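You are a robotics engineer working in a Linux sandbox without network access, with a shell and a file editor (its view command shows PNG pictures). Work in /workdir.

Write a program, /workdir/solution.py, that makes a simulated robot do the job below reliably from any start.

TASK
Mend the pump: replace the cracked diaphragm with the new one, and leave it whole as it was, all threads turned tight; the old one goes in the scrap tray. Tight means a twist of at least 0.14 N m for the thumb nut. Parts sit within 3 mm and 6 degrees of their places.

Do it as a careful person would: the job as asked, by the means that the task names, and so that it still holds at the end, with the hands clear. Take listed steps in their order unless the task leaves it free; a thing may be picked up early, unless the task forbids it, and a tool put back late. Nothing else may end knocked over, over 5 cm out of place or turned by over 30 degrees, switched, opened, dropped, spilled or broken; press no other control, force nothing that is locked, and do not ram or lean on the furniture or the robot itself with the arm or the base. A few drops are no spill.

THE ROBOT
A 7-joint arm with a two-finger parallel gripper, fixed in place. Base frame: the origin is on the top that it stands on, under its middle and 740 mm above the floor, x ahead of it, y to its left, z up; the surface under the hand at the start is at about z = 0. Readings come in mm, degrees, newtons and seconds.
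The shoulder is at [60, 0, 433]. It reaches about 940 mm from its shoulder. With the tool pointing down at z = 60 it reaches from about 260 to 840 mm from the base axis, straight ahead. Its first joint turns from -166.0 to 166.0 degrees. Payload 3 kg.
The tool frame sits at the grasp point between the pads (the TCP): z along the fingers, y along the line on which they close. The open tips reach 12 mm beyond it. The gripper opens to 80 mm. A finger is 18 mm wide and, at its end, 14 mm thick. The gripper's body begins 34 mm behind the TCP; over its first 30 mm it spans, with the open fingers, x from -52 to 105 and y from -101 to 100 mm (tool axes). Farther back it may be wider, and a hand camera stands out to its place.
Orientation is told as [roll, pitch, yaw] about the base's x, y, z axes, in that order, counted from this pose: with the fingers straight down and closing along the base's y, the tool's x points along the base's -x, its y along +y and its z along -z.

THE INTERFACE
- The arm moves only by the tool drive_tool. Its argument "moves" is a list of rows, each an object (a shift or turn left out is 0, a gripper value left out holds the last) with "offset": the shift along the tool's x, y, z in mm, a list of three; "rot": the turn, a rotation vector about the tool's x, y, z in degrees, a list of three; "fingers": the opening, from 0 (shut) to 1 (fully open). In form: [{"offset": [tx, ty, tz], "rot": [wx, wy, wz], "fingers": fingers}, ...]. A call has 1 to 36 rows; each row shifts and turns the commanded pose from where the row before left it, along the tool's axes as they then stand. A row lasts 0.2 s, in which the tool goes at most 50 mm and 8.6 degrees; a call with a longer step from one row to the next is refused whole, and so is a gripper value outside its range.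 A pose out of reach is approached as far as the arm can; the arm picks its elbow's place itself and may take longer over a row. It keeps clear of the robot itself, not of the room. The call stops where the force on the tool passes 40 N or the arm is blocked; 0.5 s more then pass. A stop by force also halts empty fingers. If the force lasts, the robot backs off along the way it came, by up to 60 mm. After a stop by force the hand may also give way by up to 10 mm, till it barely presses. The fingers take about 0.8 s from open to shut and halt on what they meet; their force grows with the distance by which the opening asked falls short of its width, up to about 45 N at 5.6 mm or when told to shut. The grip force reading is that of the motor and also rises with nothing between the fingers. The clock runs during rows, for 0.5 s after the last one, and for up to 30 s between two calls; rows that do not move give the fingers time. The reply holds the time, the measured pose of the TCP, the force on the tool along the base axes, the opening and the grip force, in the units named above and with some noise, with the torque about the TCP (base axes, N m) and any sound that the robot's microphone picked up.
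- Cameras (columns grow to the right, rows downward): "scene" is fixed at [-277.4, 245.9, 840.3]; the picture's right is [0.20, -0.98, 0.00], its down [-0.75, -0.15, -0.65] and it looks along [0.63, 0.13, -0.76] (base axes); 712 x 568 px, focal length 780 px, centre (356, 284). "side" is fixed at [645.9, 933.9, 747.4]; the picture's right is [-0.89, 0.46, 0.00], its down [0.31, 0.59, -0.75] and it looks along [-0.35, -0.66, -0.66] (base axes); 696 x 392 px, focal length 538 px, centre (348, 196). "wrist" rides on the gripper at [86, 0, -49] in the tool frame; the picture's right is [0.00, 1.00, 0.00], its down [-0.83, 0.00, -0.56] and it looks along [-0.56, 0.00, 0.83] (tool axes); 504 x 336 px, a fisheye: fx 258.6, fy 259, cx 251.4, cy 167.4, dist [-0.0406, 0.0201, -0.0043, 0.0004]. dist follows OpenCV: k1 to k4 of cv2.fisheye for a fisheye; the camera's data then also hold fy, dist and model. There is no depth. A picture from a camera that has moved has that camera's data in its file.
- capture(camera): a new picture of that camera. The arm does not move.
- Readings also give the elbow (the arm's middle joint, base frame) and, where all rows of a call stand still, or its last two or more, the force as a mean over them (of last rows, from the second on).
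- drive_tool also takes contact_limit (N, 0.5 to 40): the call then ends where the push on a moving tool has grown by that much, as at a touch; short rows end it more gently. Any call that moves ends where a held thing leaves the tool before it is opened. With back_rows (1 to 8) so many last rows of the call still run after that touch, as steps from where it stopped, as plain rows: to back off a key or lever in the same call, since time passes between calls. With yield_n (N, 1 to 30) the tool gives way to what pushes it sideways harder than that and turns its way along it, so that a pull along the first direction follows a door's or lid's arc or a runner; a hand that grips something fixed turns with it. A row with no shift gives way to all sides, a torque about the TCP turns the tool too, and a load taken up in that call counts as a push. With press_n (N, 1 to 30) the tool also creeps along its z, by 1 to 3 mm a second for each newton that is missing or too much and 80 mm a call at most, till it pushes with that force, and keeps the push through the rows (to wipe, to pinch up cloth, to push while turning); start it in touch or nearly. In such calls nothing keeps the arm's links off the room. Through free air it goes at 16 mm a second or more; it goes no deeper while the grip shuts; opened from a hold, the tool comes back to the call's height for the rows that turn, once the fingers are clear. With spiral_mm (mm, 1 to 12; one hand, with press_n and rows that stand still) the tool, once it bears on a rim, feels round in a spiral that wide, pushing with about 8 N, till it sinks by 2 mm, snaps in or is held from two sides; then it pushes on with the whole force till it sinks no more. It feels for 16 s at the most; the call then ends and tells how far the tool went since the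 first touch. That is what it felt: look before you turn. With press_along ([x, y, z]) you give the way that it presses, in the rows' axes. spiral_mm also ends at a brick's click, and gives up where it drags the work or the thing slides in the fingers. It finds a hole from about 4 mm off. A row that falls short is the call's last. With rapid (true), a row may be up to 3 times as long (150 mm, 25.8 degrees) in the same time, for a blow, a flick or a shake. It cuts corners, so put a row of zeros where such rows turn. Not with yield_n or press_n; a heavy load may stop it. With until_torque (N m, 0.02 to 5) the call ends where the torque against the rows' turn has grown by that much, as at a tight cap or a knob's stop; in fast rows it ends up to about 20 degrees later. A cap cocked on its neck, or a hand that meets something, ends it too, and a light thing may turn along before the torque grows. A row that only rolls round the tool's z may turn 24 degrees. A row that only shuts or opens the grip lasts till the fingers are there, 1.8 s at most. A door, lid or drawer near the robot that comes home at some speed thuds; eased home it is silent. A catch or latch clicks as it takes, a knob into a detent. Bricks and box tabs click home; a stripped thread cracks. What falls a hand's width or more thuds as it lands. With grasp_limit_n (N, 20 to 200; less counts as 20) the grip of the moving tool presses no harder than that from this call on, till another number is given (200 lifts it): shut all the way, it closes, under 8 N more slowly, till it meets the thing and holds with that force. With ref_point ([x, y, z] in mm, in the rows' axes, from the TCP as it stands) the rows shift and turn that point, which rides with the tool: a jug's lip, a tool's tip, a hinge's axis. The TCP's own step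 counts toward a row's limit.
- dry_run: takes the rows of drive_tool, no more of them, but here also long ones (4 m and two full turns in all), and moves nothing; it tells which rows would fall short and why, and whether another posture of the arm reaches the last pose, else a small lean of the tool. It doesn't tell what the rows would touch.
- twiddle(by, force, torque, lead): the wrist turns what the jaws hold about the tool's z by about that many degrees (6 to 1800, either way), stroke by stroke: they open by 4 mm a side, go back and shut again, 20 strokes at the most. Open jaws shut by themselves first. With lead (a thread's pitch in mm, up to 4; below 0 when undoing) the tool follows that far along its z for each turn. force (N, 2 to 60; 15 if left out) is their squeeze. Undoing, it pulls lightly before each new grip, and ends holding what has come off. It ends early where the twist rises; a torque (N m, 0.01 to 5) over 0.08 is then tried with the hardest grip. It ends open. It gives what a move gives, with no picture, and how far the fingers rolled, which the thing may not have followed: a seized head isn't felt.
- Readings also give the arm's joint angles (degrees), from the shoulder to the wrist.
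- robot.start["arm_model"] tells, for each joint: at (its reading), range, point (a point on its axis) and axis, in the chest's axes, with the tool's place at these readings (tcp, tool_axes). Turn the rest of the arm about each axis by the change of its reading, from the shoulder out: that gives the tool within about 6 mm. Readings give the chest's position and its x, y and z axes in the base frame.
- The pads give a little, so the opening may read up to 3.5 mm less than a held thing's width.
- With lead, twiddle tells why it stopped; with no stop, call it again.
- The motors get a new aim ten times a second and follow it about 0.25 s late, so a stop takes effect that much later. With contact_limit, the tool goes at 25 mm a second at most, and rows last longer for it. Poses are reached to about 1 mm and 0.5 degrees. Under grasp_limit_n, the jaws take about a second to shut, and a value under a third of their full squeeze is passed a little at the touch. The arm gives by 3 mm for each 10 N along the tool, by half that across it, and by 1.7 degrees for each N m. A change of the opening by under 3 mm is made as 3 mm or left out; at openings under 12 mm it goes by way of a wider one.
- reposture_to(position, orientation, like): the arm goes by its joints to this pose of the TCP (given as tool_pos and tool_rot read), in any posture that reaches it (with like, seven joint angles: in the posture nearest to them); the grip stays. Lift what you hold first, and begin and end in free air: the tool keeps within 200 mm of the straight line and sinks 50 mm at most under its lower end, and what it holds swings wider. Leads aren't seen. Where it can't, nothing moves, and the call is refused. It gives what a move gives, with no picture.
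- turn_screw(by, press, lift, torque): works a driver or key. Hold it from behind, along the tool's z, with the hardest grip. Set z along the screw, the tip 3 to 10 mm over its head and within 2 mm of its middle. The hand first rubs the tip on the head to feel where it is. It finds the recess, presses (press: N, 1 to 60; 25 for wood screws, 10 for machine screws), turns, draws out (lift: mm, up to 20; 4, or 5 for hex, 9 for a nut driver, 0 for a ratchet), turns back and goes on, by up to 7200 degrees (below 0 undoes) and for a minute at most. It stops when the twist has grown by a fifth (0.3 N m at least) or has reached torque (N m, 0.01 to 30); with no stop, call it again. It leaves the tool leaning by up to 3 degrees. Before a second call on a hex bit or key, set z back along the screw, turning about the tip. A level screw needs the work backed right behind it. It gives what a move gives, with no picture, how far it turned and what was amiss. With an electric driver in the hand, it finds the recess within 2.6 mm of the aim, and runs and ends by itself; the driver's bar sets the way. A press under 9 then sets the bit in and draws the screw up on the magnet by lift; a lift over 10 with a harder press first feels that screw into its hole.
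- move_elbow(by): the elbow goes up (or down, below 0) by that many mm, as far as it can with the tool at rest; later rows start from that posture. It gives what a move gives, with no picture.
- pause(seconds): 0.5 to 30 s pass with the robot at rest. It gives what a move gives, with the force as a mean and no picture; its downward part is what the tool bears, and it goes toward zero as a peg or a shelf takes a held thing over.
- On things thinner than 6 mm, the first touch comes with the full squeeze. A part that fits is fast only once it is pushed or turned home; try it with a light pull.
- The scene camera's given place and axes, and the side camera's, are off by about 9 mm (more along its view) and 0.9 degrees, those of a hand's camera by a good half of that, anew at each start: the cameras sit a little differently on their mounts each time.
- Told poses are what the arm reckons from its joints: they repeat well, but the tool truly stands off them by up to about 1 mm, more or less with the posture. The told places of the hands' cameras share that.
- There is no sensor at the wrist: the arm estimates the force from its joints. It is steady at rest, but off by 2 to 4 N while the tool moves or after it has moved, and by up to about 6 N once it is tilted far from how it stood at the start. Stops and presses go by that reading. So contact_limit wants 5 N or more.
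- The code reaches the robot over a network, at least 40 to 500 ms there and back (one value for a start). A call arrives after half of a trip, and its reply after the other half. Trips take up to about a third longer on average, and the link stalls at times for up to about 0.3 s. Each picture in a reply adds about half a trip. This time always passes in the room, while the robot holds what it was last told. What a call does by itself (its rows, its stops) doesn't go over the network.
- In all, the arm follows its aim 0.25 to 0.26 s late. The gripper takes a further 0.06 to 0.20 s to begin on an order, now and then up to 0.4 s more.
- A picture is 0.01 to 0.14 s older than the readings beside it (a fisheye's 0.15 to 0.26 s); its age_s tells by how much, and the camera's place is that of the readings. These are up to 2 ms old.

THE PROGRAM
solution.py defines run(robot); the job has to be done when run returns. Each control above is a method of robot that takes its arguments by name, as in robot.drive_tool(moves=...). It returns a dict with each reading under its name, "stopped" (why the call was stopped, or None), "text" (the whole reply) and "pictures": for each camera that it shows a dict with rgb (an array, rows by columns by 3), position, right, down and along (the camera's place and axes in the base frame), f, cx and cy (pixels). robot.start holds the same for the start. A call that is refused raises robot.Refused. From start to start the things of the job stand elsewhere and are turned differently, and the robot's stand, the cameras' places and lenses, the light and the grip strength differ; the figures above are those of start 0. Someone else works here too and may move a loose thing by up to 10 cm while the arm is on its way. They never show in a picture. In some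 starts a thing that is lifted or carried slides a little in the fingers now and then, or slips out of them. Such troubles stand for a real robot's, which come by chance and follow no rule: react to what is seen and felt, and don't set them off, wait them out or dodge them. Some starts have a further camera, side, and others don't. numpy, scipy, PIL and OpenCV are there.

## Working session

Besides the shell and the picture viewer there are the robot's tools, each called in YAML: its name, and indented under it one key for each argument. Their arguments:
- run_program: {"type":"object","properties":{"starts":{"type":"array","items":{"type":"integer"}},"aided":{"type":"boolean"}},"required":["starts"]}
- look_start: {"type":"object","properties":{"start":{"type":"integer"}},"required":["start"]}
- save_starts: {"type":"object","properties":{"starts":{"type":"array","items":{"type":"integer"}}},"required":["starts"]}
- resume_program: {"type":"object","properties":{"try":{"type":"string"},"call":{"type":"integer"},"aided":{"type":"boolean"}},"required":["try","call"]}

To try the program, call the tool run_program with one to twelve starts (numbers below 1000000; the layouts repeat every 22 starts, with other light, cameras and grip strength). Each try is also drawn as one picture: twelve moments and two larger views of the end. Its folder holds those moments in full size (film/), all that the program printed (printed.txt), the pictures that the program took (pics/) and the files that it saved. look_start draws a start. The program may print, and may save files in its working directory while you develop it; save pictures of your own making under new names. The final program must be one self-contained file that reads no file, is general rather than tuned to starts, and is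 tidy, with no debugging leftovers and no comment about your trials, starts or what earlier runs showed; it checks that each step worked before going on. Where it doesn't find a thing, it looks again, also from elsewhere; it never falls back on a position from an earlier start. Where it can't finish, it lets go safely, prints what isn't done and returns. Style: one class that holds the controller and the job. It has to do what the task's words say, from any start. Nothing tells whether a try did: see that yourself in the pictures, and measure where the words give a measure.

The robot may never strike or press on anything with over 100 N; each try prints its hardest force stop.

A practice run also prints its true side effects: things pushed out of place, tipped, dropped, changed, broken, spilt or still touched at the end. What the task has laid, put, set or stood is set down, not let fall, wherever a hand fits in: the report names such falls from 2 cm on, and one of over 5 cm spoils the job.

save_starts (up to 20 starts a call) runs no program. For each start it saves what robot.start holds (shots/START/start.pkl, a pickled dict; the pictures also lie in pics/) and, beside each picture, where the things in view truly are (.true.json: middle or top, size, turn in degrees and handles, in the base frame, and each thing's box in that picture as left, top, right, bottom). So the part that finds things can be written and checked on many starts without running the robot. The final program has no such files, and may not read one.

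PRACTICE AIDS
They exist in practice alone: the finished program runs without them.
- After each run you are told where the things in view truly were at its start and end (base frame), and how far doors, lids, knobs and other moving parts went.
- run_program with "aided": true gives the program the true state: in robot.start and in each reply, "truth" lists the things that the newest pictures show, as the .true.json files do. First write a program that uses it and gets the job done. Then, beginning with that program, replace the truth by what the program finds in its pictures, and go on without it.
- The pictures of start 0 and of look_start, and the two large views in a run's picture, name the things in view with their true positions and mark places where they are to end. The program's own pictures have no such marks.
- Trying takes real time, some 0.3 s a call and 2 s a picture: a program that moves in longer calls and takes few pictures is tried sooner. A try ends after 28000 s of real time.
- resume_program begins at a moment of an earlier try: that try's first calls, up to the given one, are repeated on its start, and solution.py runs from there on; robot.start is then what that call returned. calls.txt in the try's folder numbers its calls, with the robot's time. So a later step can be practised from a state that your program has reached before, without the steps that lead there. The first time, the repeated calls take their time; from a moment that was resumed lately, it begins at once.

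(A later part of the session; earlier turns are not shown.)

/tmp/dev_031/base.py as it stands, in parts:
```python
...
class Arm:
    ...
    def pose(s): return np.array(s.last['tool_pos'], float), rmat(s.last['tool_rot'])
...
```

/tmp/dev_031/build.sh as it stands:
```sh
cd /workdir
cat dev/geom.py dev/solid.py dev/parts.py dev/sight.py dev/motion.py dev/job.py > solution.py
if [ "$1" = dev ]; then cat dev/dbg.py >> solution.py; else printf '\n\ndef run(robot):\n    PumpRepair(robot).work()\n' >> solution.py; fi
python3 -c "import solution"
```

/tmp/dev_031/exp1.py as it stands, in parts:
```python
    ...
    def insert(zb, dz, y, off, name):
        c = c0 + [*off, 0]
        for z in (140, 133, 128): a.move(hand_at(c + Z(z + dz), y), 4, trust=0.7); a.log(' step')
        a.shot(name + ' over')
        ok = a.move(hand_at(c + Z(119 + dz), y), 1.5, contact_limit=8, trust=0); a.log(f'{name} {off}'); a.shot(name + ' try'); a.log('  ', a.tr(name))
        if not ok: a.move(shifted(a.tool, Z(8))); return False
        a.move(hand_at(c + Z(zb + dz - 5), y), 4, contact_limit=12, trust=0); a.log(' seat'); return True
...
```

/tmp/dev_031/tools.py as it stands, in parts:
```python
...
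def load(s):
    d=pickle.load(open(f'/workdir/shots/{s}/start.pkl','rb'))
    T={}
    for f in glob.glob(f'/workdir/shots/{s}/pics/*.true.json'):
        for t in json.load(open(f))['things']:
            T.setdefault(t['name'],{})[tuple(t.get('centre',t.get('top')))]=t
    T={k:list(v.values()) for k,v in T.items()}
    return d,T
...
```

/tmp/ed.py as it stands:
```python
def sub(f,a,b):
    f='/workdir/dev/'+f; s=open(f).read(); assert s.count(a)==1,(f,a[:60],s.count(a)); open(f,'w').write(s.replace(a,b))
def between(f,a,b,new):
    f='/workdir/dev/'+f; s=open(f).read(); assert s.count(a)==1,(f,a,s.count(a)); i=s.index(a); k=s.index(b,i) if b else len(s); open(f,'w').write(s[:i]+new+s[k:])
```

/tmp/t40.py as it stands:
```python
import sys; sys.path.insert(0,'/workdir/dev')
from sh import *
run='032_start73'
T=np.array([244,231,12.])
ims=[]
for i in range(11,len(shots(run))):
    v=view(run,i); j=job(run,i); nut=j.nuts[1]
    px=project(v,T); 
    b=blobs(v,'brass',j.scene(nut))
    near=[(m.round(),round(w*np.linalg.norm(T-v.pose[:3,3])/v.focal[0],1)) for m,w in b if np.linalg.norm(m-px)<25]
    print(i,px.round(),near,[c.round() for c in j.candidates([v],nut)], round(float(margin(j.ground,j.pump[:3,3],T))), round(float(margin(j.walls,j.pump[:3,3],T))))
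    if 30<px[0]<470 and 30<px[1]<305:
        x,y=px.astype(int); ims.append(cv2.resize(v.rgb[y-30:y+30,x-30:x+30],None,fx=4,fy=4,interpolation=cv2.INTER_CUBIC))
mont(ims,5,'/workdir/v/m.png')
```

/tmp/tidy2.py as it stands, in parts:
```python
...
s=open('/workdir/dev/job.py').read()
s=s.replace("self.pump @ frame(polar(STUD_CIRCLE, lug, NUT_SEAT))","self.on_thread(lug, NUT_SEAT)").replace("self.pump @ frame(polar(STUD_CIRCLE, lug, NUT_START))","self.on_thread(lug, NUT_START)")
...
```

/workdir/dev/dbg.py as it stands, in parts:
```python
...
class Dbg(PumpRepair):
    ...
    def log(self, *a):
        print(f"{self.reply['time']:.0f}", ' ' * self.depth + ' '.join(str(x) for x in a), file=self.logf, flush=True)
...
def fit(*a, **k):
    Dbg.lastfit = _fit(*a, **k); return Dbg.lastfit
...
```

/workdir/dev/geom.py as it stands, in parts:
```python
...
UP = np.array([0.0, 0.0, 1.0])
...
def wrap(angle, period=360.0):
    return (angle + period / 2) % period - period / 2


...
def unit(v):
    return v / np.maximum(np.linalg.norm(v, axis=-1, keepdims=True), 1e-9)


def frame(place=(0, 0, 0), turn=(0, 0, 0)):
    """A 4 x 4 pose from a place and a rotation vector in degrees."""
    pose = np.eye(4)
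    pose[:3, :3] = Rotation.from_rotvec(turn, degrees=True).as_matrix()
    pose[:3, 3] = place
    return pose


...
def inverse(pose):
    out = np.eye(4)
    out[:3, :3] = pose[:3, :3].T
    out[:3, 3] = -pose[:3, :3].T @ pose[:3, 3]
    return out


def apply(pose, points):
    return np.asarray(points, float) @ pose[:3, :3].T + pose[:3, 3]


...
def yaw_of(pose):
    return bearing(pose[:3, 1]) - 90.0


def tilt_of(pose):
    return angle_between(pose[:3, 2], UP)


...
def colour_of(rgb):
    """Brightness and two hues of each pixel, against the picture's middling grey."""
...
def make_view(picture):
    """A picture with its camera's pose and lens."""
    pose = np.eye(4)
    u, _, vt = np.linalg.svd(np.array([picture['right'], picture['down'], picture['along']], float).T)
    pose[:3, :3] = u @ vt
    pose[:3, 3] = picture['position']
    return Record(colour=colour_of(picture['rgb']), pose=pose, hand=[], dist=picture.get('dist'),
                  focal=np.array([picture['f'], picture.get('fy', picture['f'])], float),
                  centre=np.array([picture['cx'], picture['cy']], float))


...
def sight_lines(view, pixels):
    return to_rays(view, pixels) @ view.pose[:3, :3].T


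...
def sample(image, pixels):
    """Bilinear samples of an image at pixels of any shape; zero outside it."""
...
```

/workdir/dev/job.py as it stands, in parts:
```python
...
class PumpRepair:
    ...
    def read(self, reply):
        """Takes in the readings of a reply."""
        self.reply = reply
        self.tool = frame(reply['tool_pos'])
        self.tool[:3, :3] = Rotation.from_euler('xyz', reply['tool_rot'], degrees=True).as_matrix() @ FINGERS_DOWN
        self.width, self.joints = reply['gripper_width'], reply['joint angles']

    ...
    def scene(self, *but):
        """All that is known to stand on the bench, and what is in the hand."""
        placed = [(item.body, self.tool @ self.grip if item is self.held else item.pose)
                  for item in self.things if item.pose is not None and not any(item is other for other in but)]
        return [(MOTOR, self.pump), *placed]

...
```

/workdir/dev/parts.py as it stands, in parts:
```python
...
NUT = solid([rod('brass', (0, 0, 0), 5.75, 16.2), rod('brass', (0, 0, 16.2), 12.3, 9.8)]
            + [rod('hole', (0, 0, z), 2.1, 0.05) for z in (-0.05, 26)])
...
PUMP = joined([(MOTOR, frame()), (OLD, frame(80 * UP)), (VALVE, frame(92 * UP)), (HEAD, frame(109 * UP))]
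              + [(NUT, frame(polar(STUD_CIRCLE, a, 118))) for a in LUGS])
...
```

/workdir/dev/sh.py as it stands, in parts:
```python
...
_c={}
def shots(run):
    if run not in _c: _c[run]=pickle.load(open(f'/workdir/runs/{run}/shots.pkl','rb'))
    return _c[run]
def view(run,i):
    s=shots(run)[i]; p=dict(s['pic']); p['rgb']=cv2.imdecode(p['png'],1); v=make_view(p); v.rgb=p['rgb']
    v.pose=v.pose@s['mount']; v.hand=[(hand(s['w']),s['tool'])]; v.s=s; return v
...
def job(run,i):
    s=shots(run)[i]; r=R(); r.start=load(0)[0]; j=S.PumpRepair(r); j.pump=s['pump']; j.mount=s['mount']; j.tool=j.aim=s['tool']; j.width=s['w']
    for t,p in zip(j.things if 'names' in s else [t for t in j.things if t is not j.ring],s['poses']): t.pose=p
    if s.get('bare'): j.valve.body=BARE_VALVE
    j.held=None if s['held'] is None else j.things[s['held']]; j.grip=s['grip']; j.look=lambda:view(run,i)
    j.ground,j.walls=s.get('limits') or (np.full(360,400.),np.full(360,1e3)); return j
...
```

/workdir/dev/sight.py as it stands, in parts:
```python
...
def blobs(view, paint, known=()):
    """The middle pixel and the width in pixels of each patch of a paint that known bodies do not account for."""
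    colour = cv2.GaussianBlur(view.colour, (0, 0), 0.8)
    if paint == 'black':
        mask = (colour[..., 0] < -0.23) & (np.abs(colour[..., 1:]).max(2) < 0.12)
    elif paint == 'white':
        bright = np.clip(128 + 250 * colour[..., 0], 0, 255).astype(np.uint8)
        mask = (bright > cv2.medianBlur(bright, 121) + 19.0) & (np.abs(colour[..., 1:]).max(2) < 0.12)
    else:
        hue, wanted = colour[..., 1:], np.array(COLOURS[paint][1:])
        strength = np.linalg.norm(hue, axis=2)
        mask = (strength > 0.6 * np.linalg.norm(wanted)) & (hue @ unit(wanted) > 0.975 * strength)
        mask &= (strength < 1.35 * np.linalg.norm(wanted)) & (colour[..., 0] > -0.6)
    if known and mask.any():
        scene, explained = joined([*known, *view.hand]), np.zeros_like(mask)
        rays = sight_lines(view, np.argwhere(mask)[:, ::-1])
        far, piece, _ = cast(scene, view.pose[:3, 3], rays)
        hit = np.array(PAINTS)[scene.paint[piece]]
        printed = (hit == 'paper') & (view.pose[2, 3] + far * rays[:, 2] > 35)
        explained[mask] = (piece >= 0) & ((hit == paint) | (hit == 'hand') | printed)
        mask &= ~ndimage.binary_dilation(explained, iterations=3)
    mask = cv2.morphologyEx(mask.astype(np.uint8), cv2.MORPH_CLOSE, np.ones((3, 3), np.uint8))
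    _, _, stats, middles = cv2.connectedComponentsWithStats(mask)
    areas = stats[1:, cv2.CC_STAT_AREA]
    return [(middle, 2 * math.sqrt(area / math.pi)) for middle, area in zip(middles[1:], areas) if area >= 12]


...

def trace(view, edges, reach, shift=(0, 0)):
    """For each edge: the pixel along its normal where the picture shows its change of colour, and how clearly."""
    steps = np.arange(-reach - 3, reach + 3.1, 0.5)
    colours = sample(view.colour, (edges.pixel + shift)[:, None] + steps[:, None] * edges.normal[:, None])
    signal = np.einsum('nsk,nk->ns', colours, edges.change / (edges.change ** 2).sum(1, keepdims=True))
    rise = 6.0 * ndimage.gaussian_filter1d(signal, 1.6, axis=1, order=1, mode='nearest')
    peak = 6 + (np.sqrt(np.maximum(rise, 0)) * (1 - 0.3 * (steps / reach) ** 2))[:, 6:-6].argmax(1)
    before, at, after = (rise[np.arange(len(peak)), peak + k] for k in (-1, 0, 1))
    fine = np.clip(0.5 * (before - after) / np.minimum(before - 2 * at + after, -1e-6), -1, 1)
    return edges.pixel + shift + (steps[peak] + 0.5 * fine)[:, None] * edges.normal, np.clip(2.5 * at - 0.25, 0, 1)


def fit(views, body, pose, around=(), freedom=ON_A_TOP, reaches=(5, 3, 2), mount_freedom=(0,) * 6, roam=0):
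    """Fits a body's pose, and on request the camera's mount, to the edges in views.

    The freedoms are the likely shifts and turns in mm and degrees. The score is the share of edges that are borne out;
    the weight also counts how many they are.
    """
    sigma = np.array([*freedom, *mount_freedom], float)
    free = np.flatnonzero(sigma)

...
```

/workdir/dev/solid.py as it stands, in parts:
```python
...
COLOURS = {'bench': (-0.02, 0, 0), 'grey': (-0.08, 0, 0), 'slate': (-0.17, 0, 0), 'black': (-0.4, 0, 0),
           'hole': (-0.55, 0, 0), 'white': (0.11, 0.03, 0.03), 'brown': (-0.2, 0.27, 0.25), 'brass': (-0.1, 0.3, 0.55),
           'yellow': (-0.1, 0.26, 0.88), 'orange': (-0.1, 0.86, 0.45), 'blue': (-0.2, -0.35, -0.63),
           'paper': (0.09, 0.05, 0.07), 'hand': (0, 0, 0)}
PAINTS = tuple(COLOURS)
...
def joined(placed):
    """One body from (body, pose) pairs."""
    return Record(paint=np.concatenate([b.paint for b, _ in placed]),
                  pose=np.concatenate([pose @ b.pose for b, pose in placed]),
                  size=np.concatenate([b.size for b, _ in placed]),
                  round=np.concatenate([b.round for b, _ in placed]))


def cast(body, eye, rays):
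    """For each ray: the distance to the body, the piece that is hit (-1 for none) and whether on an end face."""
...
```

View /workdir/v/m.png

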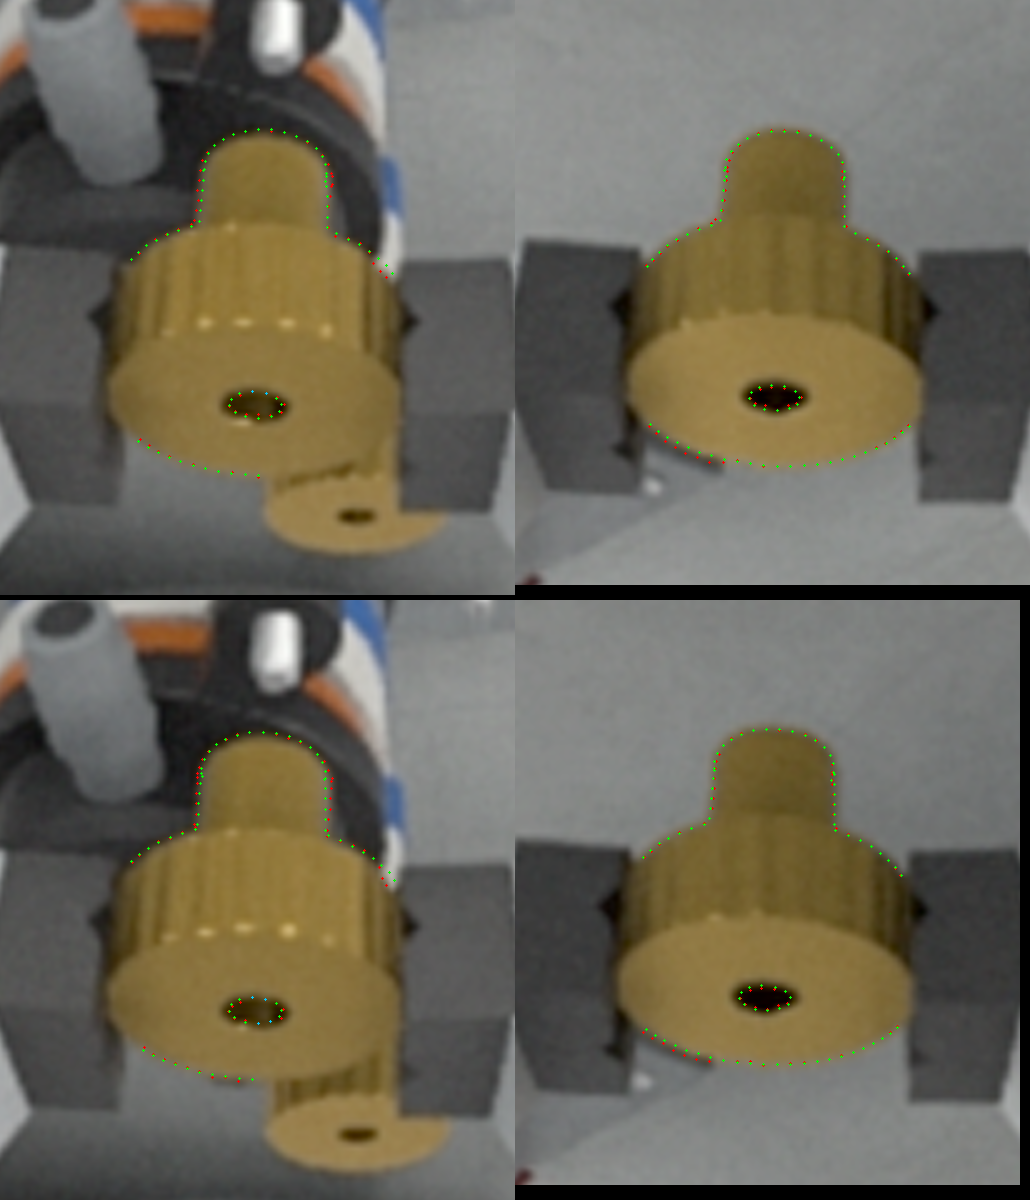

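View /workdir/v/m73.png

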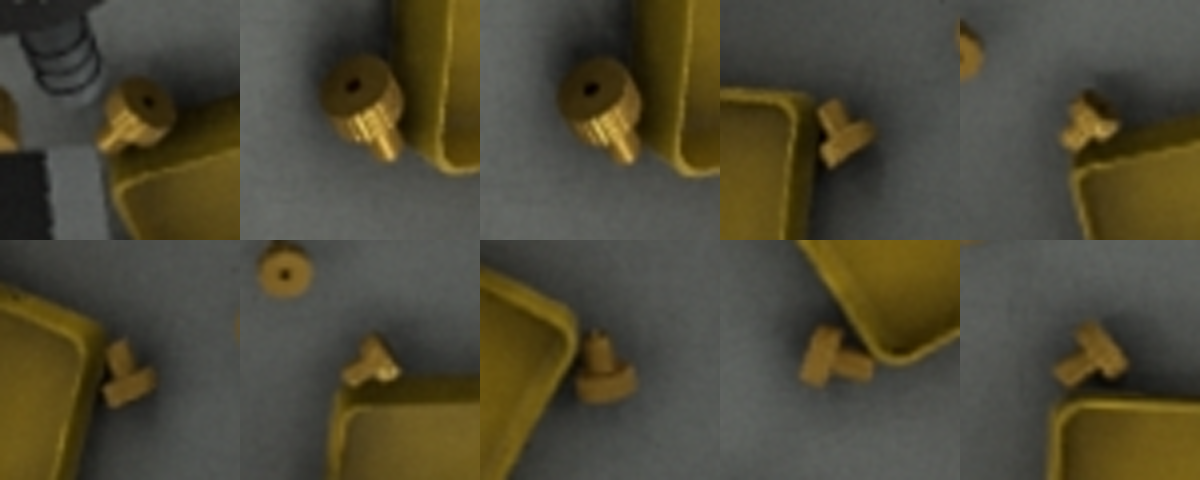

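```bash
cd /workdir && cat > /tmp/t42.py <<'EOF'
import sys,glob,os; sys.path.insert(0,'/workdir/dev')
from sh import *
import sh
rows=[]
for r in sorted(glob.glob('runs/032_*')+glob.glob('runs/026_*')):
    run=os.path.basename(r); S_=shots(run); out=[]
    L=open(r+'/log.txt').read()
    import re
    for m in re.finditer(r'measure_grip= (\w+) #(\d+) \(([-\d.]+),([-\d.]+),([-\d.]+) y[-\d.]+ t([\d.]+)',L):
        i=int(m[2]); s=S_[i]
        if s['held'] is None or s['held']>2: continue
        g=s['grip']; new=np.array([float(m[k]) for k in (3,4,5)]); d=new-g[:3,3]
        eye=np.array([86,0,-49.])+s['mount'][:3,:3]@np.zeros(3); sight=unit(apply(g,13*UP)-eye)
        along=d@sight; perp=d-along*sight
        over=math.dist(s['tool'][:2,3],s['pump'][:2,3])<60
        rows.append((over,along,np.linalg.norm(perp),float(m[6]),new[0],g[0,3]))
        if np.linalg.norm(perp)>1.0 or float(m[6])>3: print(run,i,over,g[:3,3].round(1),new,'t',m[6],'along %.1f perp %.1f'%(along,np.linalg.norm(perp)))
    sh._c.clear()
R_=np.array(rows)
for o in (0,1):
    a=R_[R_[:,0]==o]; print(o,len(a),'along',np.percentile(a[:,1],[1,10,50,90,99]),'perp',np.percentile(a[:,2],[10,50,90,99]),'x',np.percentile(a[:,4],[1,10,50,90,99]))
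EOF
python3 /tmp/t42.py
```

```text
026_start12 12 False [ 0.2 -0.2 24.5] [-2.1  0.8 25.7] t 0.1 along 2.6 perp 1.1
026_start12 63 True [-0.7 -0.2 25.3] [-4.6 -0.  26.6] t 1.1 along 3.9 perp 1.2
026_start12 69 True [ 0.1  0.2 26.2] [-1.4 -0.3 25.5] t 1.0 along 0.8 perp 1.5
026_start12 75 True [ 0.3 -0.  26.6] [-1.  -0.5 26.2] t 1.4 along 0.8 perp 1.2
026_start15 12 False [-0.5 -0.6 24.4] [-2.8  0.  29.2] t 0.8 along 4.6 perp 2.7
026_start15 14 True [ 0.   0.  24.7] [-0.5 -1.1 24.8] t 1.2 along 0.5 perp 1.1
026_start15 16 False [-0.5 -1.1 24.8] [-2.3  0.2 25.9] t 0.2 along 2.1 perp 1.3
026_start15 69 True [-0.2  0.1 25.9] [-0.5 -1.2 24.9] t 1.1 along -0.3 perp 1.6
026_start17 12 False [ 0.9 -0.3 24.2] [-2.4  0.4 25.3] t 0.3 along 3.3 perp 1.2
026_start17 16 False [-0.4 -0.1 26. ] [-1.2  1.3 26.6] t 2.8 along 1.0 perp 1.4
026_start17 74 True [ 0.   0.5 25.9] [-0.4 -0.4 24.3] t 1.2 along -0.6 perp 1.8
026_start21 63 True [ 0.1 -0.7 26.8] [ 0.7  0.5 25.2] t 1.0 along -1.4 perp 1.5
026_start21 74 False [14.6  0.5 19.9] [14.7  0.1 19.3] t 135.8 along -0.5 perp 0.6
026_start21 76 False [14.7  0.1 19.3] [15.   0.2 18.7] t 134.3 along -0.6 perp 0.3
026_start25 6 True [ 0.   0.  24.7] [ 1.3  0.4 23.3] t 3.1 along -1.9 perp 0.6
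026_start25 66 True [ 0.2 -0.1 26. ] [ 0.7  0.3 22.4] t 2.8 along -2.5 perp 2.7
026_start25 69 False [-0.8  0.1 23.5] [-1.7 -0.  25.7] t 0.7 along 2.0 perp 1.3
026_start25 75 False [16.3  0.5 -4.1] [20.6 -0.1 -4.7] t 64.0 along -4.0 perp 2.0
026_start25 77 False [20.6 -0.1 -4.7] [19.   0.2 -4.2] t 64.0 along 1.6 perp 0.5
026_start25 81 False [-18.8  -0.2  13.8] [-22.2  -0.3  16.9] t 115.8 along 4.6 perp 0.9
026_start25 84 False [-22.2  -0.3  16.9] [-22.3  -0.2  17.4] t 116.7 along 0.4 perp 0.3
026_start25 91 True [ 0.3  0.6 25.6] [-1.  -0.4 24.3] t 1.1 along 0.3 perp 2.1
026_start25 95 True [-0.4  0.3 25.6] [-0.3  0.7 24.3] t 1.2 along -0.8 perp 1.1
026_start25 99 True [-0.1  0.2 26. ] [-1.6 -0.1 25. ] t 1.6 along 0.6 perp 1.7
026_start27 16 False [ 0.8 -0.1 25.1] [-1.4  0.2 25.3] t 0.7 along 2.0 perp 1.2
026_start27 72 True [ 0.   0.2 25.8] [-1.2 -0.6 25.7] t 0.5 along 0.9 perp 1.1
026_start28 6 True [ 0.   0.  24.7] [-0.5  0.1 26.4] t 0.9 along 1.4 perp 1.1
026_start28 16 False [ 0.1  0.2 25.1] [-2.4 -0.2 25.4] t 0.5 along 2.2 perp 1.2
026_start28 66 True [ 0.9  0.7 25.6] [ 1.3 -0.1 24.2] t 1.9 along -1.2 perp 1.2
026_start31 6 True [ 0.   0.  24.7] [-0.4  0.6 26.2] t 0.7 along 1.2 perp 1.2
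026_start31 10 True [ 0.   0.  24.7] [ 0.1  0.9 25.8] t 1.2 along 0.6 perp 1.3
026_start31 14 True [ 0.   0.  24.7] [ 1.3  0.8 24.6] t 0.6 along -1.1 perp 1.0
026_start31 16 False [ 1.3  0.8 24.6] [-0.7 -0.2 25.7] t 0.9 along 2.3 perp 1.0
026_start31 63 True [-0.7 -0.  25.6] [-1.   0.7 24.8] t 1.2 along -0.2 perp 1.1
026_start31 66 True [-0.4  0.8 25.8] [-1.6  0.7 25.2] t 0.7 along 0.6 perp 1.2
026_start32 8 False [-0.5  0.4 25.4] [-1.3 -0.5 27.1] t 1.0 along 1.7 perp 1.3
026_start32 12 False [ 0.2  0.6 24.7] [-1.  -0.5 26.2] t 0.1 along 1.9 perp 1.2
026_start32 16 False [-0.3  0.4 24.6] [-0.9 -0.8 26.1] t 0.6 along 1.3 perp 1.5
026_start32 63 True [ 0.7 -0.  26.3] [-0.4  0.4 25. ] t 1.1 along 0.1 perp 1.7
026_start32 66 True [-0.1  0.1 26.3] [-1.3  0.7 25.2] t 0.6 along 0.3 perp 1.7
026_start40 8 False [ 0.1  0.1 23.8] [-0.1 -0.2 25.4] t 0.8 along 1.1 perp 1.2
026_start40 12 False [-0.3 -0.2 25.3] [-1.3  0.3 27.2] t 0.4 along 1.9 perp 1.1
026_start40 63 True [-0.4  0.1 26.4] [-0.6 -0.  24.8] t 1.6 along -0.8 perp 1.4
026_start40 66 True [ 0.4  0.1 25.2] [-0.5 -0.3 24.1] t 1.7 along 0.1 perp 1.5
026_start40 69 True [-0.5  0.3 25.9] [-0.8 -0.3 24.9] t 0.7 along -0.3 perp 1.2
032_start66 63 True [ 0.7  0.1 26.3] [-0.1 -0.4 25.5] t 0.8 along 0.1 perp 1.2
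032_start66 69 True [-0.3  0.6 26.5] [-0.4  0.5 25.2] t 1.5 along -0.7 perp 1.1
032_start67 6 True [ 0.   0.  24.7] [-0.3  0.6 26. ] t 0.6 along 1.0 perp 1.1
032_start67 12 False [-0.   0.6 25.2] [-1.2 -0.3 25.4] t 1.7 along 1.1 perp 1.0
032_start67 14 True [ 0.   0.  24.7] [ 0.6  0.2 26.1] t 0.8 along 0.3 perp 1.5
032_start67 69 True [ 0.2 -0.2 26.5] [ 0.3  0.8 25.5] t 1.4 along -0.7 perp 1.2
032_start68 14 True [ 0.   0.  24.7] [ 0.5 -0.8 23.7] t 3.2 along -1.0 perp 1.0
032_start68 16 False [ 0.5 -0.8 23.7] [-2.5  0.3 26.2] t 0.3 along 3.9 perp 1.1
032_start68 69 True [-0.3  0.1 25.6] [-0.5 -0.4 24.3] t 2.2 along -0.6 perp 1.3
032_start68 76 True [-0.1 -0.7 26.3] [-0.7 -0.6 24.5] t 2.1 along -0.6 perp 1.8
032_start70 14 True [ 0.   0.  24.7] [ 2.  -0.2 25.7] t 0.4 along -1.1 perp 2.0
032_start70 75 False [-19.4   0.1  13.9] [-21.6  -0.2  16.7] t 117.9 along 3.3 perp 1.3
032_start70 81 False [-5.8  0.1 -8.4] [-8.  -0.6 -7.3] t 22.9 along 2.4 perp 0.7
032_start70 83 False [-8.  -0.6 -7.3] [-7.1 -0.4 -7.7] t 23.0 along -0.9 perp 0.2
032_start70 90 False [-18.   -5.9  12.9] [-20.1  -3.8  19.1] t 123.5 along 5.0 perp 4.8
032_start70 92 False [-20.1  -3.8  19.1] [-19.5  -4.   13.9] t 115.6 along -3.3 perp 4.1
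032_start70 96 True [-0.4 -0.  25.8] [ 0.9 -0.4 28.2] t 0.9 along 0.3 perp 2.7
032_start73 8 False [-0.3  0.3 25.2] [-0.2 -0.7 25.6] t 0.5 along 0.1 perp 1.1
032_start74 75 True [ 0.1 -0.5 26.3] [-1.8  0.2 26.2] t 1.1 along 1.5 perp 1.4
032_start74 78 True [ 0.4 -0.2 25.5] [ 0.6  0.  24.1] t 0.3 along -1.0 perp 1.0
032_start74 81 True [ 0.3 -0.2 26.6] [-1.6 -0.3 26.3] t 1.2 along 1.4 perp 1.4
032_start77 71 True [-0.3 -0.1 26.3] [-0.8  0.1 25.4] t 0.6 along -0.2 perp 1.0
032_start77 74 True [ 0.6  0.7 26.6] [-0.2 -0.4 25.7] t 1.1 along 0.1 perp 1.6
032_start79 14 True [ 0.   0.  24.7] [ 2.2 -0.1 24.1] t 4.4 along -2.1 perp 0.8
032_start79 16 False [ 2.2 -0.1 24.1] [ 0.1 -0.4 25.1] t 3.8 along 2.3 perp 0.5
032_start79 66 True [ 0.7 -0.4 26.4] [-1.3  0.3 26.5] t 0.3 along 1.7 perp 1.3
032_start79 69 True [-0.1  1.2 26.3] [-0.2  0.  24.9] t 1.3 along -0.8 perp 1.6
032_start80 66 True [ 0.1  0.5 25.9] [-0.1 -0.2 24.6] t 1.3 along -0.6 perp 1.4
032_start80 69 True [ 0.2  0.6 26.2] [-0.9  0.1 25.4] t 1.4 along 0.4 perp 1.4
032_start82 66 True [ 0.2  0.6 25.7] [-2.4  0.3 25.4] t 1.0 along 1.9 perp 1.8
032_start82 69 True [ 0.3  0.2 25.6] [ 0.7  0.4 23.8] t 0.1 along -1.3 perp 1.3
032_start86 69 True [ 0.6 -0.7 26.2] [-0.3 -0.3 25.7] t 0.6 along 0.4 perp 1.0
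032_start86 84 False [ 3.1 -0.3 23.6] [-1.6 -0.1 25.5] t 0.2 along 4.9 perp 1.2
032_start86 90 False [ 3.3 -0.3 23.6] [-0.8 -0.4 25.2] t 0.4 along 4.3 perp 1.1
032_start86 96 False [ 2.9 -0.3 23.5] [-1.7  0.  25.1] t 0.5 along 4.7 perp 1.4
032_start86 102 False [ 3.6  0.3 23.4] [-1.  -0.1 25.2] t 0.4 along 4.8 perp 1.3
032_start86 114 False [ 3.9 -0.3 23.7] [-0.5 -0.3 25.3] t 0.3 along 4.5 perp 1.3
032_start86 120 False [ 3.   0.  24.4] [-1.  -0.3 25.7] t 0.5 along 4.0 perp 1.4
0 84 along [-3.42 -0.46  1.62  4.54  5.  ] perp [0.38 0.81 1.32 4.21] x [-22.22  -3.55  -1.3   -0.2   19.27]
1 148 along [-4.02 -1.85 -0.03  1.42  2.93] perp [0.21 0.64 1.51 2.39] x [-3.8  -1.43 -0.1   2.9   3.76]
```

```bash
cd /workdir && cat > /tmp/t43.py <<'EOF'
import sys,glob,os; sys.path.insert(0,'/workdir/dev')
from sh import *
import sh
# hue of pixels that the model says are nut / tray / old / ring
for r in sorted(glob.glob('runs/032_*')+glob.glob('runs/026_*')):
    run=os.path.basename(r); S_=shots(run); acc={'brass':[], 'yellow':[]}
    for i in range(6,len(S_),3):
        if S_[i]['pump'] is None: continue
        v=view(run,i); j=job(run,i); sc=joined([*j.scene(),*v.hand])
        yy,xx=np.mgrid[4:332:3,30:474:3]; px=np.stack([xx,yy],-1).reshape(-1,2)
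        _,p,_=cast(sc,v.pose[:3,3],sight_lines(v,px)); paint=np.where(p<0,0,sc.paint[p]).reshape(yy.shape)
        col=cv2.GaussianBlur(v.colour,(0,0),0.8)[yy,xx]
        for k in acc:
            m=ndimage.binary_erosion(paint==PAINTS.index(k)); c=col[m]; c=c[np.hypot(c[:,1],c[:,2])>0.37]; acc[k].append(c)
    s=run
    for k in acc:
        c=np.concatenate(acc[k]); s+=f" {k} ang {np.percentile(np.degrees(np.arctan2(c[:,2],c[:,1])),[2,50,98]).round()} str {np.percentile(np.hypot(c[:,1],c[:,2]),[2,50,98]).round(2)}"
    print(s); sh._c.clear()
EOF
python3 /tmp/t43.py
```

```text
026_start12 brass ang [57. 61. 65.] str [0.5  0.62 0.72] yellow ang [64. 69. 73.] str [0.6  0.78 0.99]
026_start15 brass ang [58. 61. 65.] str [0.49 0.63 0.71] yellow ang [67. 70. 73.] str [0.57 0.82 0.98]
026_start17 brass ang [58. 62. 70.] str [0.49 0.64 0.74] yellow ang [66. 70. 73.] str [0.59 0.79 0.99]
026_start19 brass ang [59. 62. 67.] str [0.48 0.62 0.66] yellow ang [66. 70. 74.] str [0.49 0.76 0.95]
026_start21 brass ang [58. 62. 66.] str [0.5  0.63 0.71] yellow ang [65. 70. 74.] str [0.51 0.78 0.95]
026_start25 brass ang [57. 61. 66.] str [0.48 0.64 0.7 ] yellow ang [65. 70. 74.] str [0.49 0.81 1.  ]
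026_start27 brass ang [58. 61. 65.] str [0.49 0.62 0.68] yellow ang [66. 70. 74.] str [0.51 0.81 0.96]
026_start28 brass ang [59. 62. 73.] str [0.47 0.61 0.68] yellow ang [65. 70. 74.] str [0.47 0.77 0.97]
026_start31 brass ang [59. 62. 66.] str [0.48 0.63 0.71] yellow ang [65. 70. 73.] str [0.5  0.83 1.  ]
026_start32 brass ang [58. 62. 68.] str [0.49 0.63 0.76] yellow ang [67. 71. 74.] str [0.52 0.83 1.  ]
026_start40 brass ang [59. 62. 65.] str [0.49 0.62 0.7 ] yellow ang [64. 70. 74.] str [0.44 0.79 0.95]
032_start66 brass ang [56. 61. 66.] str [0.5  0.63 0.7 ] yellow ang [65. 70. 74.] str [0.54 0.8  1.03]
032_start67 brass ang [58. 61. 65.] str [0.48 0.62 0.69] yellow ang [67. 70. 73.] str [0.54 0.79 0.96]
032_start68 brass ang [58. 61. 68.] str [0.47 0.63 0.71] yellow ang [65. 71. 73.] str [0.56 0.8  0.97]
032_start70 brass ang [59. 62. 72.] str [0.49 0.62 0.66] yellow ang [64. 70. 73.] str [0.45 0.74 0.92]
032_start73 brass ang [57. 62. 69.] str [0.49 0.63 0.75] yellow ang [66. 70. 73.] str [0.62 0.79 0.94]
032_start74 brass ang [57. 62. 68.] str [0.47 0.63 0.72] yellow ang [64. 69. 73.] str [0.54 0.74 0.93]
032_start77 brass ang [58. 61. 65.] str [0.53 0.64 0.71] yellow ang [66. 70. 73.] str [0.6  0.8  0.96]
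032_start79 brass ang [59. 61. 65.] str [0.5  0.62 0.69] yellow ang [66. 70. 73.] str [0.53 0.8  0.96]
032_start80 brass ang [57. 61. 66.] str [0.49 0.63 0.73] yellow ang [66. 70. 73.] str [0.52 0.83 1.  ]
032_start82 brass ang [58. 61. 67.] str [0.51 0.63 0.69] yellow ang [65. 70. 74.] str [0.53 0.77 0.95]
032_start86 brass ang [59. 61. 65.] str [0.52 0.61 0.68] yellow ang [66. 71. 74.] str [0.53 0.8  0.98]
```

```bash
cd /workdir && cat > /tmp/t44.py <<'EOF'
import sys,glob,os,re,pickle; sys.path.insert(0,'/workdir/dev')
from sh import *
import sh
items=[]
for r in sorted(glob.glob('runs/032_*')+glob.glob('runs/026_*')):
    run=os.path.basename(r); S_=shots(run)
    L=open(r+'/log.txt').read(); last=None
    for m in re.finditer(r'measure_grip= (\w+) #(\d+) \(([-\d.]+),([-\d.]+),([-\d.]+) y[-\d.]+ t([\d.]+)',L):
        i=int(m[2]); s=S_[i]
        if s['held'] is None or s['held']>2 or float(m[6])>10: continue
        v=view(run,i); j=job(run,i); over=math.dist(s['tool'][:2,3],s['pump'][:2,3])<60
        v.s=None
        items.append((run,i,over,v,j.scene(j.held),j.tool,j.grip))
    sh._c.clear()
pickle.dump(items,open('/tmp/nutshots.pkl','wb')); print(len(items))
EOF
python3 /tmp/t44.py && cat > /tmp/t45.py <<'EOF'
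import sys,pickle; sys.path.insert(0,'/workdir/dev')
from sh import *
items=pickle.load(open('/tmp/nutshots.pkl','rb'))
t0=S.trace
def mk(gamma,half):
    def tr(view,edges,reach,shift=(0,0)):
        at,clear=t0(view,edges,reach,shift)
        if not len(at): return at,clear
        if getattr(view,'g',None)!=gamma: view.lin=((view.rgb/255.)**gamma).astype(np.float32); view.g=gamma
        steps=np.arange(-half,half+.01,.5)
        c=sample(view.lin,at[:,None]+steps[:,None]*edges.normal[:,None])
        d=c[:,-1]-c[:,0]; t=np.einsum('nsk,nk->ns',c-c[:,:1],d)/(d*d).sum(1,keepdims=True).clip(1e-6)
        off=half-np.trapezoid(t.clip(-.2,1.2),steps,axis=1)
        return at+off.clip(-1.5,1.5)[:,None]*edges.normal,clear
    return tr
for name,tr in (('now',t0),('g1 h2',mk(1,2)),('g1 h3',mk(1,3)),('g2.2 h2',mk(2.2,2))):
    S.trace=tr; R=[]
    for run,i,over,v,around,tool,grip in items:
        g=frame((0,0,25.3),(0,180,0))
        f=S.fit([v],NUT,tool@g,around,(2,2,3,4,4,4),(6,4,2,2),roam=6); q=inverse(tool)@f.pose
        R.append((over,*q[:3,3],180-tilt_of(q),f.score))
    R=np.array(R)
    for o in (0,1):
        a=R[R[:,0]==o]; print(name,o,'x',np.percentile(a[:,1],[2,10,50,90,98]),'sd',a[:,1:4].std(0),'z',np.median(a[:,3]).round(1),'tilt',np.percentile(a[:,4],[50,98]),'score',np.percentile(a[:,5],[2,50]))
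EOF
python3 /tmp/t45.py
```

```text
221
now 0 x [-3.46 -2.42 -1.26 -0.21  0.07] sd [0.91 0.37 0.7 ] z 25.7 tilt [0.47 1.84] score [0.93 0.99]
now 1 x [-2.76 -1.4  -0.17  2.85  3.46] sd [1.5  0.41 0.94] z 24.9 tilt [0.87 2.23] score [0.83 0.95]
g1 h2 0 x [-2.3  -1.58 -0.4   0.56  0.8 ] sd [0.8  0.36 0.64] z 25.2 tilt [0.47 2.18] score [0.92 0.99]
g1 h2 1 x [-1.83 -0.96  0.02  1.49  2.02] sd [0.95 0.43 0.72] z 25.1 tilt [0.58 1.57] score [0.86 0.94]
g1 h3 0 x [-2.01 -1.26 -0.23  0.65  0.98] sd [0.78 0.36 0.64] z 25.1 tilt [0.52 2.  ] score [0.92 0.97]
g1 h3 1 x [-1.59 -0.83  0.05  1.12  1.52] sd [0.82 0.45 0.69] z 25.0 tilt [0.66 1.89] score [0.81 0.93]
g2.2 h2 0 x [-1.56 -0.92  0.14  0.92  1.32] sd [0.74 0.36 0.61] z 25.0 tilt [0.42 1.97] score [0.9  0.98]
g2.2 h2 1 x [-1.44 -0.71  0.15  1.39  1.82] sd [0.86 0.42 0.69] z 25.0 tilt [0.52 1.41] score [0.87 0.94]
```

```bash
cd /workdir && cat > /tmp/t46.py <<'EOF'
import sys,glob,os,re,pickle; sys.path.insert(0,'/workdir/dev')
from sh import *
import sh
t0=S.trace
def mk(gamma,half):
    def tr(view,edges,reach,shift=(0,0)):
        at,clear=t0(view,edges,reach,shift)
        if not len(at): return at,clear
        if getattr(view,'g',None)!=gamma: view.lin=((view.rgb/255.)**gamma).astype(np.float32); view.g=gamma
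        steps=np.arange(-half,half+.01,.5)
        c=sample(view.lin,at[:,None]+steps[:,None]*edges.normal[:,None])
        d=c[:,-1]-c[:,0]; t=np.einsum('nsk,nk->ns',c-c[:,:1],d)/(d*d).sum(1,keepdims=True).clip(1e-6)
        off=half-np.trapezoid(t.clip(-.2,1.2),steps,axis=1)
        return at+off.clip(-1.5,1.5)[:,None]*edges.normal,clear
    return tr
V={'now':t0,'g2.2h2':mk(2.2,2),'g1.5h2':mk(1.5,2)}
res={k:dict(cal=[],nut=[],plate=[]) for k in V}
for r in sorted(glob.glob('runs/032_*')+glob.glob('runs/026_*')):
    run=os.path.basename(r); S_=shots(run); L=open(r+'/log.txt').read()
    tr=S_[3]['truth']; nuts=[t for t in tr if 'nut' in t['name']]
    key=[k for k in nuts[0] if 'middle' in k or 'centre' in k][0]
    axis=np.mean([t[key] for t in nuts],0) if len(nuts)==3 else None
    for name,f in V.items():
        S.trace=f
        vs=[view(run,i) for i in range(6)]
        for v in vs: v.lin=((v.rgb/255.)**{'now':1,'g2.2h2':2.2,'g1.5h2':1.5}[name]).astype(np.float32); v.g={'now':1,'g2.2h2':2.2,'g1.5h2':1.5}[name]
        c=S.fit(vs,PUMP,S_[7]['pump'],reaches=(8,5,3,2),roam=16,mount_freedom=(6,6,10,1,1,1))
        if axis is not None: res[name]['cal'].append((*(c.pose[:2,3]-axis[:2]),wrap(yaw_of(c.pose),45),c.score,*(c.mount[:3,3]-S_[7]['mount'][:3,3])))
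        seen=set()
        for m in re.finditer(r'measure_grip= (\w+) #(\d+) \(([-\d.]+),([-\d.]+),([-\d.]+) y[-\d.]+ t([\d.]+)',L):
            i=int(m[2]); s=S_[i]
            if s['held'] is None or float(m[6])>10: continue
            v=view(run,i); j=job(run,i); v.pose=v.pose@inverse(s['mount'])@c.mount
            v.lin=((v.rgb/255.)**vs[0].g).astype(np.float32); v.g=vs[0].g
            over=math.dist(s['tool'][:2,3],s['pump'][:2,3])<60
            ft=S.fit([v],j.held.body,j.tool@j.grip,j.scene(j.held),(2,2,3,4,4,4),(6,4,2,2),roam=6); q=inverse(j.tool)@ft.pose
            res[name]['nut' if s['held']<3 else 'plate'].append((s['held'],over,*q[:2,3],q[2,3]-j.held.grip,180-tilt_of(q),ft.score))
    sh._c.clear()
for name in V:
    a=np.array(res[name]['cal']); print(name,'cal mean',a.mean(0),'sd',a.std(0))
    a=np.array(res[name]['nut'])
    for o in (0,1): b=a[a[:,1]==o]; print('  nut',o,len(b),np.median(b[:,2:],0),'sd',b[:,2:].std(0))
    a=np.array(res[name]['plate'])
    for h in (3,4,5,6):
        for o in (0,1):
            b=a[(a[:,1]==o)&(a[:,0]==h)]
            if len(b): print('  plate',h,o,len(b),np.median(b[:,2:],0),'sd',b[:,2:].std(0),'min',b[:,-1].min().round(2))
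EOF
time python3 /tmp/t46.py
```

```text
now cal mean [-0.03 -0.09 -0.03  0.85  0.   -0.   -0.  ] sd [0.52 0.41 0.17 0.04 0.   0.   0.  ]
  nut 0 73 [-1.29 -0.05 -0.28  0.5   0.99] sd [0.89 0.37 0.71 0.55 0.02]
  nut 1 148 [-0.16 -0.03 -1.15  0.87  0.94] sd [1.52 0.41 0.94 0.59 0.04]
  plate 3 0 42 [-0.37 -0.08 -0.14  0.54  0.72] sd [0.55 0.43 0.51 0.19 0.07] min 0.57
  plate 3 1 42 [-0.2  -0.14 -0.12  0.7   0.76] sd [0.49 0.41 0.58 0.29 0.03] min 0.67
  plate 4 0 42 [ 0.3  -0.02 -0.92  0.82  0.76] sd [0.5  0.41 0.47 0.27 0.05] min 0.61
  plate 4 1 42 [ 0.07 -0.15 -0.78  0.45  0.73] sd [0.53 0.45 0.47 0.27 0.07] min 0.53
  plate 5 0 41 [-0.3   0.01 -0.29  0.41  0.96] sd [0.83 0.37 0.4  0.24 0.03] min 0.85
  plate 6 0 24 [ 0.16 -0.02 -0.14  0.62  0.94] sd [1.03 0.48 0.88 2.99 0.03] min 0.85
  plate 6 1 21 [-0.54 -0.09 -0.07  0.53  0.94] sd [0.75 0.41 0.53 0.28 0.02] min 0.88
g2.2h2 cal mean [-0.01 -0.1  -0.02  0.83  0.03 -0.08  0.29] sd [0.53 0.41 0.16 0.02 0.14 0.09 0.11]
  nut 0 73 [ 0.06  0.02 -0.73  0.42  0.98] sd [0.76 0.38 0.59 0.47 0.02]
  nut 1 148 [ 0.07  0.02 -0.7   0.51  0.93] sd [0.84 0.4  0.66 0.43 0.03]
  plate 3 0 42 [-0.18 -0.09 -0.01  0.5   0.7 ] sd [0.52 0.46 0.5  0.2  0.07] min 0.54
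  plate 3 1 42 [ 0.12 -0.11 -0.13  0.39  0.74] sd [0.47 0.4  0.56 0.23 0.03] min 0.69
  plate 4 0 42 [-0.21 -0.11 -0.45  0.29  0.77] sd [0.51 0.46 0.48 0.2  0.05] min 0.64
  plate 4 1 42 [-0.28 -0.14 -0.56  0.32  0.73] sd [0.48 0.47 0.43 0.21 0.06] min 0.52
  plate 5 0 41 [-0.04  0.09 -0.18  0.24  0.97] sd [0.74 0.37 0.39 0.15 0.03] min 0.88
  plate 6 0 24 [-0.39 -0.    0.3   0.35  0.94] sd [0.93 0.48 0.74 3.1  0.03] min 0.88
  plate 6 1 21 [-0.31 -0.09  0.01  0.3   0.96] sd [0.74 0.4  0.52 0.15 0.02] min 0.9
g1.5h2 cal mean [-0.01 -0.1  -0.03  0.84  0.03 -0.05  0.22] sd [0.53 0.41 0.16 0.02 0.12 0.08 0.1 ]
  nut 0 73 [-0.22  0.   -0.69  0.44  0.98] sd [0.78 0.37 0.61 0.49 0.02]
  nut 1 148 [ 0.07 -0.02 -0.74  0.54  0.94] sd [0.89 0.41 0.68 0.42 0.03]
  plate 3 0 42 [-0.25 -0.09 -0.02  0.53  0.7 ] sd [0.52 0.45 0.5  0.21 0.07] min 0.54
  plate 3 1 42 [ 0.01 -0.12 -0.1   0.45  0.73] sd [0.48 0.39 0.57 0.23 0.03] min 0.68
  plate 4 0 42 [-0.07 -0.1  -0.56  0.35  0.77] sd [0.49 0.45 0.46 0.17 0.05] min 0.58
  plate 4 1 42 [-0.16 -0.15 -0.64  0.31  0.73] sd [0.49 0.47 0.44 0.19 0.06] min 0.51
  plate 5 0 41 [-0.09  0.05 -0.2   0.22  0.97] sd [0.75 0.38 0.39 0.13 0.03] min 0.89
  plate 6 0 24 [-0.29 -0.02  0.21  0.33  0.94] sd [0.96 0.48 0.78 3.11 0.03] min 0.89
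  plate 6 1 21 [-0.33 -0.11  0.03  0.3   0.96] sd [0.75 0.4  0.54 0.17 0.02] min 0.9
real	3m46.870s
user	6m3.048s
sys	0m1.383s
```

```bash
cd /workdir && cat > /tmp/e3.py <<'EOF'
import sys; sys.path.insert(0,'/tmp')
from ed import sub, between
sub('geom.py', '''    return Record(colour=colour_of(picture['rgb']), pose=pose, hand=[], dist=picture.get('dist'),
''', '''    light = (np.asarray(picture['rgb'], np.float32)[..., :3] / 255) ** 2.2
    return Record(colour=colour_of(picture['rgb']), light=light, pose=pose, hand=[], dist=picture.get('dist'),
''')
between('sight.py', 'def trace(view', 'def fit(views', '''def halfway(view, pixels, normals):
    """Moves pixels on blurred edges along their normals to where the light is halfway between that of both sides."""
    steps = np.arange(-2, 2.1, 0.5)
    light = sample(view.light, pixels[:, None] + steps[:, None] * normals[:, None])
    gain = light - light[:, :1]
    share = np.einsum('nsk,nk->ns', gain, gain[:, -1]) / np.maximum((gain[:, -1:] ** 2).sum(2), 1e-6)
    off = 2.25 - 0.5 * np.clip(share, -0.2, 1.2).sum(1)
    return pixels + np.clip(off, -1.5, 1.5)[:, None] * normals


def trace(view, edges, reach, shift=(0, 0)):
    """For each edge: the pixel along its normal where the picture shows its change of colour, and how clearly."""
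    steps = np.arange(-reach - 3, reach + 3.1, 0.5)
    line = (edges.pixel + shift)[:, None] + steps[:, None] * edges.normal[:, None]
    wanted = edges.change / (edges.change ** 2).sum(1, keepdims=True)
    signal = np.einsum('nsk,nk->ns', sample(view.colour, line), wanted)
    rise = 6.0 * ndimage.gaussian_filter1d(signal, 1.6, axis=1, order=1, mode='nearest')
    merit = np.sqrt(np.maximum(rise, 0)) * (1 - 0.3 * (steps / reach) ** 2)
    peak = np.arange(len(line)), 6 + merit[:, 6:-6].argmax(1)
    return halfway(view, line[peak], edges.normal), np.clip(2.5 * rise[peak] - 0.25, 0, 1)


''')
sub('solid.py', "'yellow': (-0.1, 0.26, 0.88)", "'yellow': (-0.1, 0.29, 0.8)")
sub('sight.py', '''        mask &= (strength < 1.35 * np.linalg.norm(wanted)) & (colour[..., 0] > -0.6)
''', '''        mask &= (strength < 1.35 * np.linalg.norm(wanted)) & (colour[..., 0] > -0.6)
        if paint == 'brass':
            mask &= hue @ unit(wanted) > hue @ unit(np.array(COLOURS['yellow'][1:]))
''')
EOF
python3 /tmp/e3.py && sh dev/build.sh dev && python3 /tmp/t40.py && sed -i "s/^V={.*/V={'now':t0}/" /tmp/t46.py && python3 /tmp/t46.py
```

```text
11 [301. 253.] [(array([305., 252.]), np.float64(27.3)), (array([307., 273.]), np.float64(6.7))] [array([249., 228.,   0.]), array([145., 119.,   0.])] 216 786
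12 [449.  97.] [(array([450.,  92.]), np.float64(28.6))] [array([249., 226.,   0.])] 216 786
13 [441. 102.] [(array([441.,  97.]), np.float64(27.2))] [array([249., 227.,   0.])] 216 786
14 [ 269. -108.] [] [] 216 786
15 [131.  35.] [(array([130.,  37.]), np.float64(26.9)), (array([110.,  35.]), np.float64(10.2))] [array([145., 115.,   0.]), array([248., 227.,   0.])] 216 786
16 [355.  -3.] [(array([352.,   1.]), np.float64(7.6))] [] 216 786
17 [270. 176.] [(array([272., 175.]), np.float64(25.5))] [array([248., 230.,   0.])] 216 786
18 [114.  73.] [(array([113.,  76.]), np.float64(26.3))] [array([249., 228.,   0.])] 216 786
19 [337. -46.] [] [] 216 786
20 [307. 179.] [(array([308., 177.]), np.float64(17.8))] [array([248., 234.,   0.])] 216 786
21 [244.  99.] [(array([244., 101.]), np.float64(26.3))] [array([247., 230.,   0.])] 216 786
22 [226.  47.] [(array([224.,  46.]), np.float64(24.0))] [array([248., 229.,   0.])] 216 786
23 [284.  61.] [(array([287.,  60.]), np.float64(24.2))] [array([247., 230.,   0.])] 216 786
now cal mean [-0.01 -0.1  -0.02  0.83  0.01 -0.07  0.32] sd [0.53 0.41 0.16 0.02 0.14 0.11 0.13]
  nut 0 73 [ 0.18 -0.   -0.79  0.43  0.98] sd [0.73 0.38 0.59 0.47 0.03]
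  nut 1 148 [ 0.07  0.01 -0.66  0.47  0.94] sd [0.81 0.41 0.65 0.41 0.03]
  plate 3 0 42 [-0.14 -0.09  0.    0.45  0.7 ] sd [0.52 0.46 0.49 0.21 0.08] min 0.53
  plate 3 1 42 [ 0.16 -0.11 -0.08  0.4   0.73] sd [0.47 0.4  0.56 0.22 0.03] min 0.68
  plate 4 0 42 [-0.41 -0.11 -0.36  0.38  0.8 ] sd [0.54 0.46 0.48 0.26 0.05] min 0.67
  plate 4 1 42 [-0.55 -0.15 -0.36  0.53  0.76] sd [0.49 0.46 0.42 0.29 0.06] min 0.56
  plate 5 0 41 [ 0.03  0.08 -0.21  0.23  0.98] sd [0.72 0.37 0.39 0.16 0.02] min 0.9
  plate 6 0 24 [-0.45  0.01  0.35  0.38  0.94] sd [0.91 0.49 0.72 3.1  0.02] min 0.89
  plate 6 1 21 [-0.31 -0.09  0.01  0.35  0.96] sd [0.72 0.41 0.52 0.14 0.03] min 0.9
```

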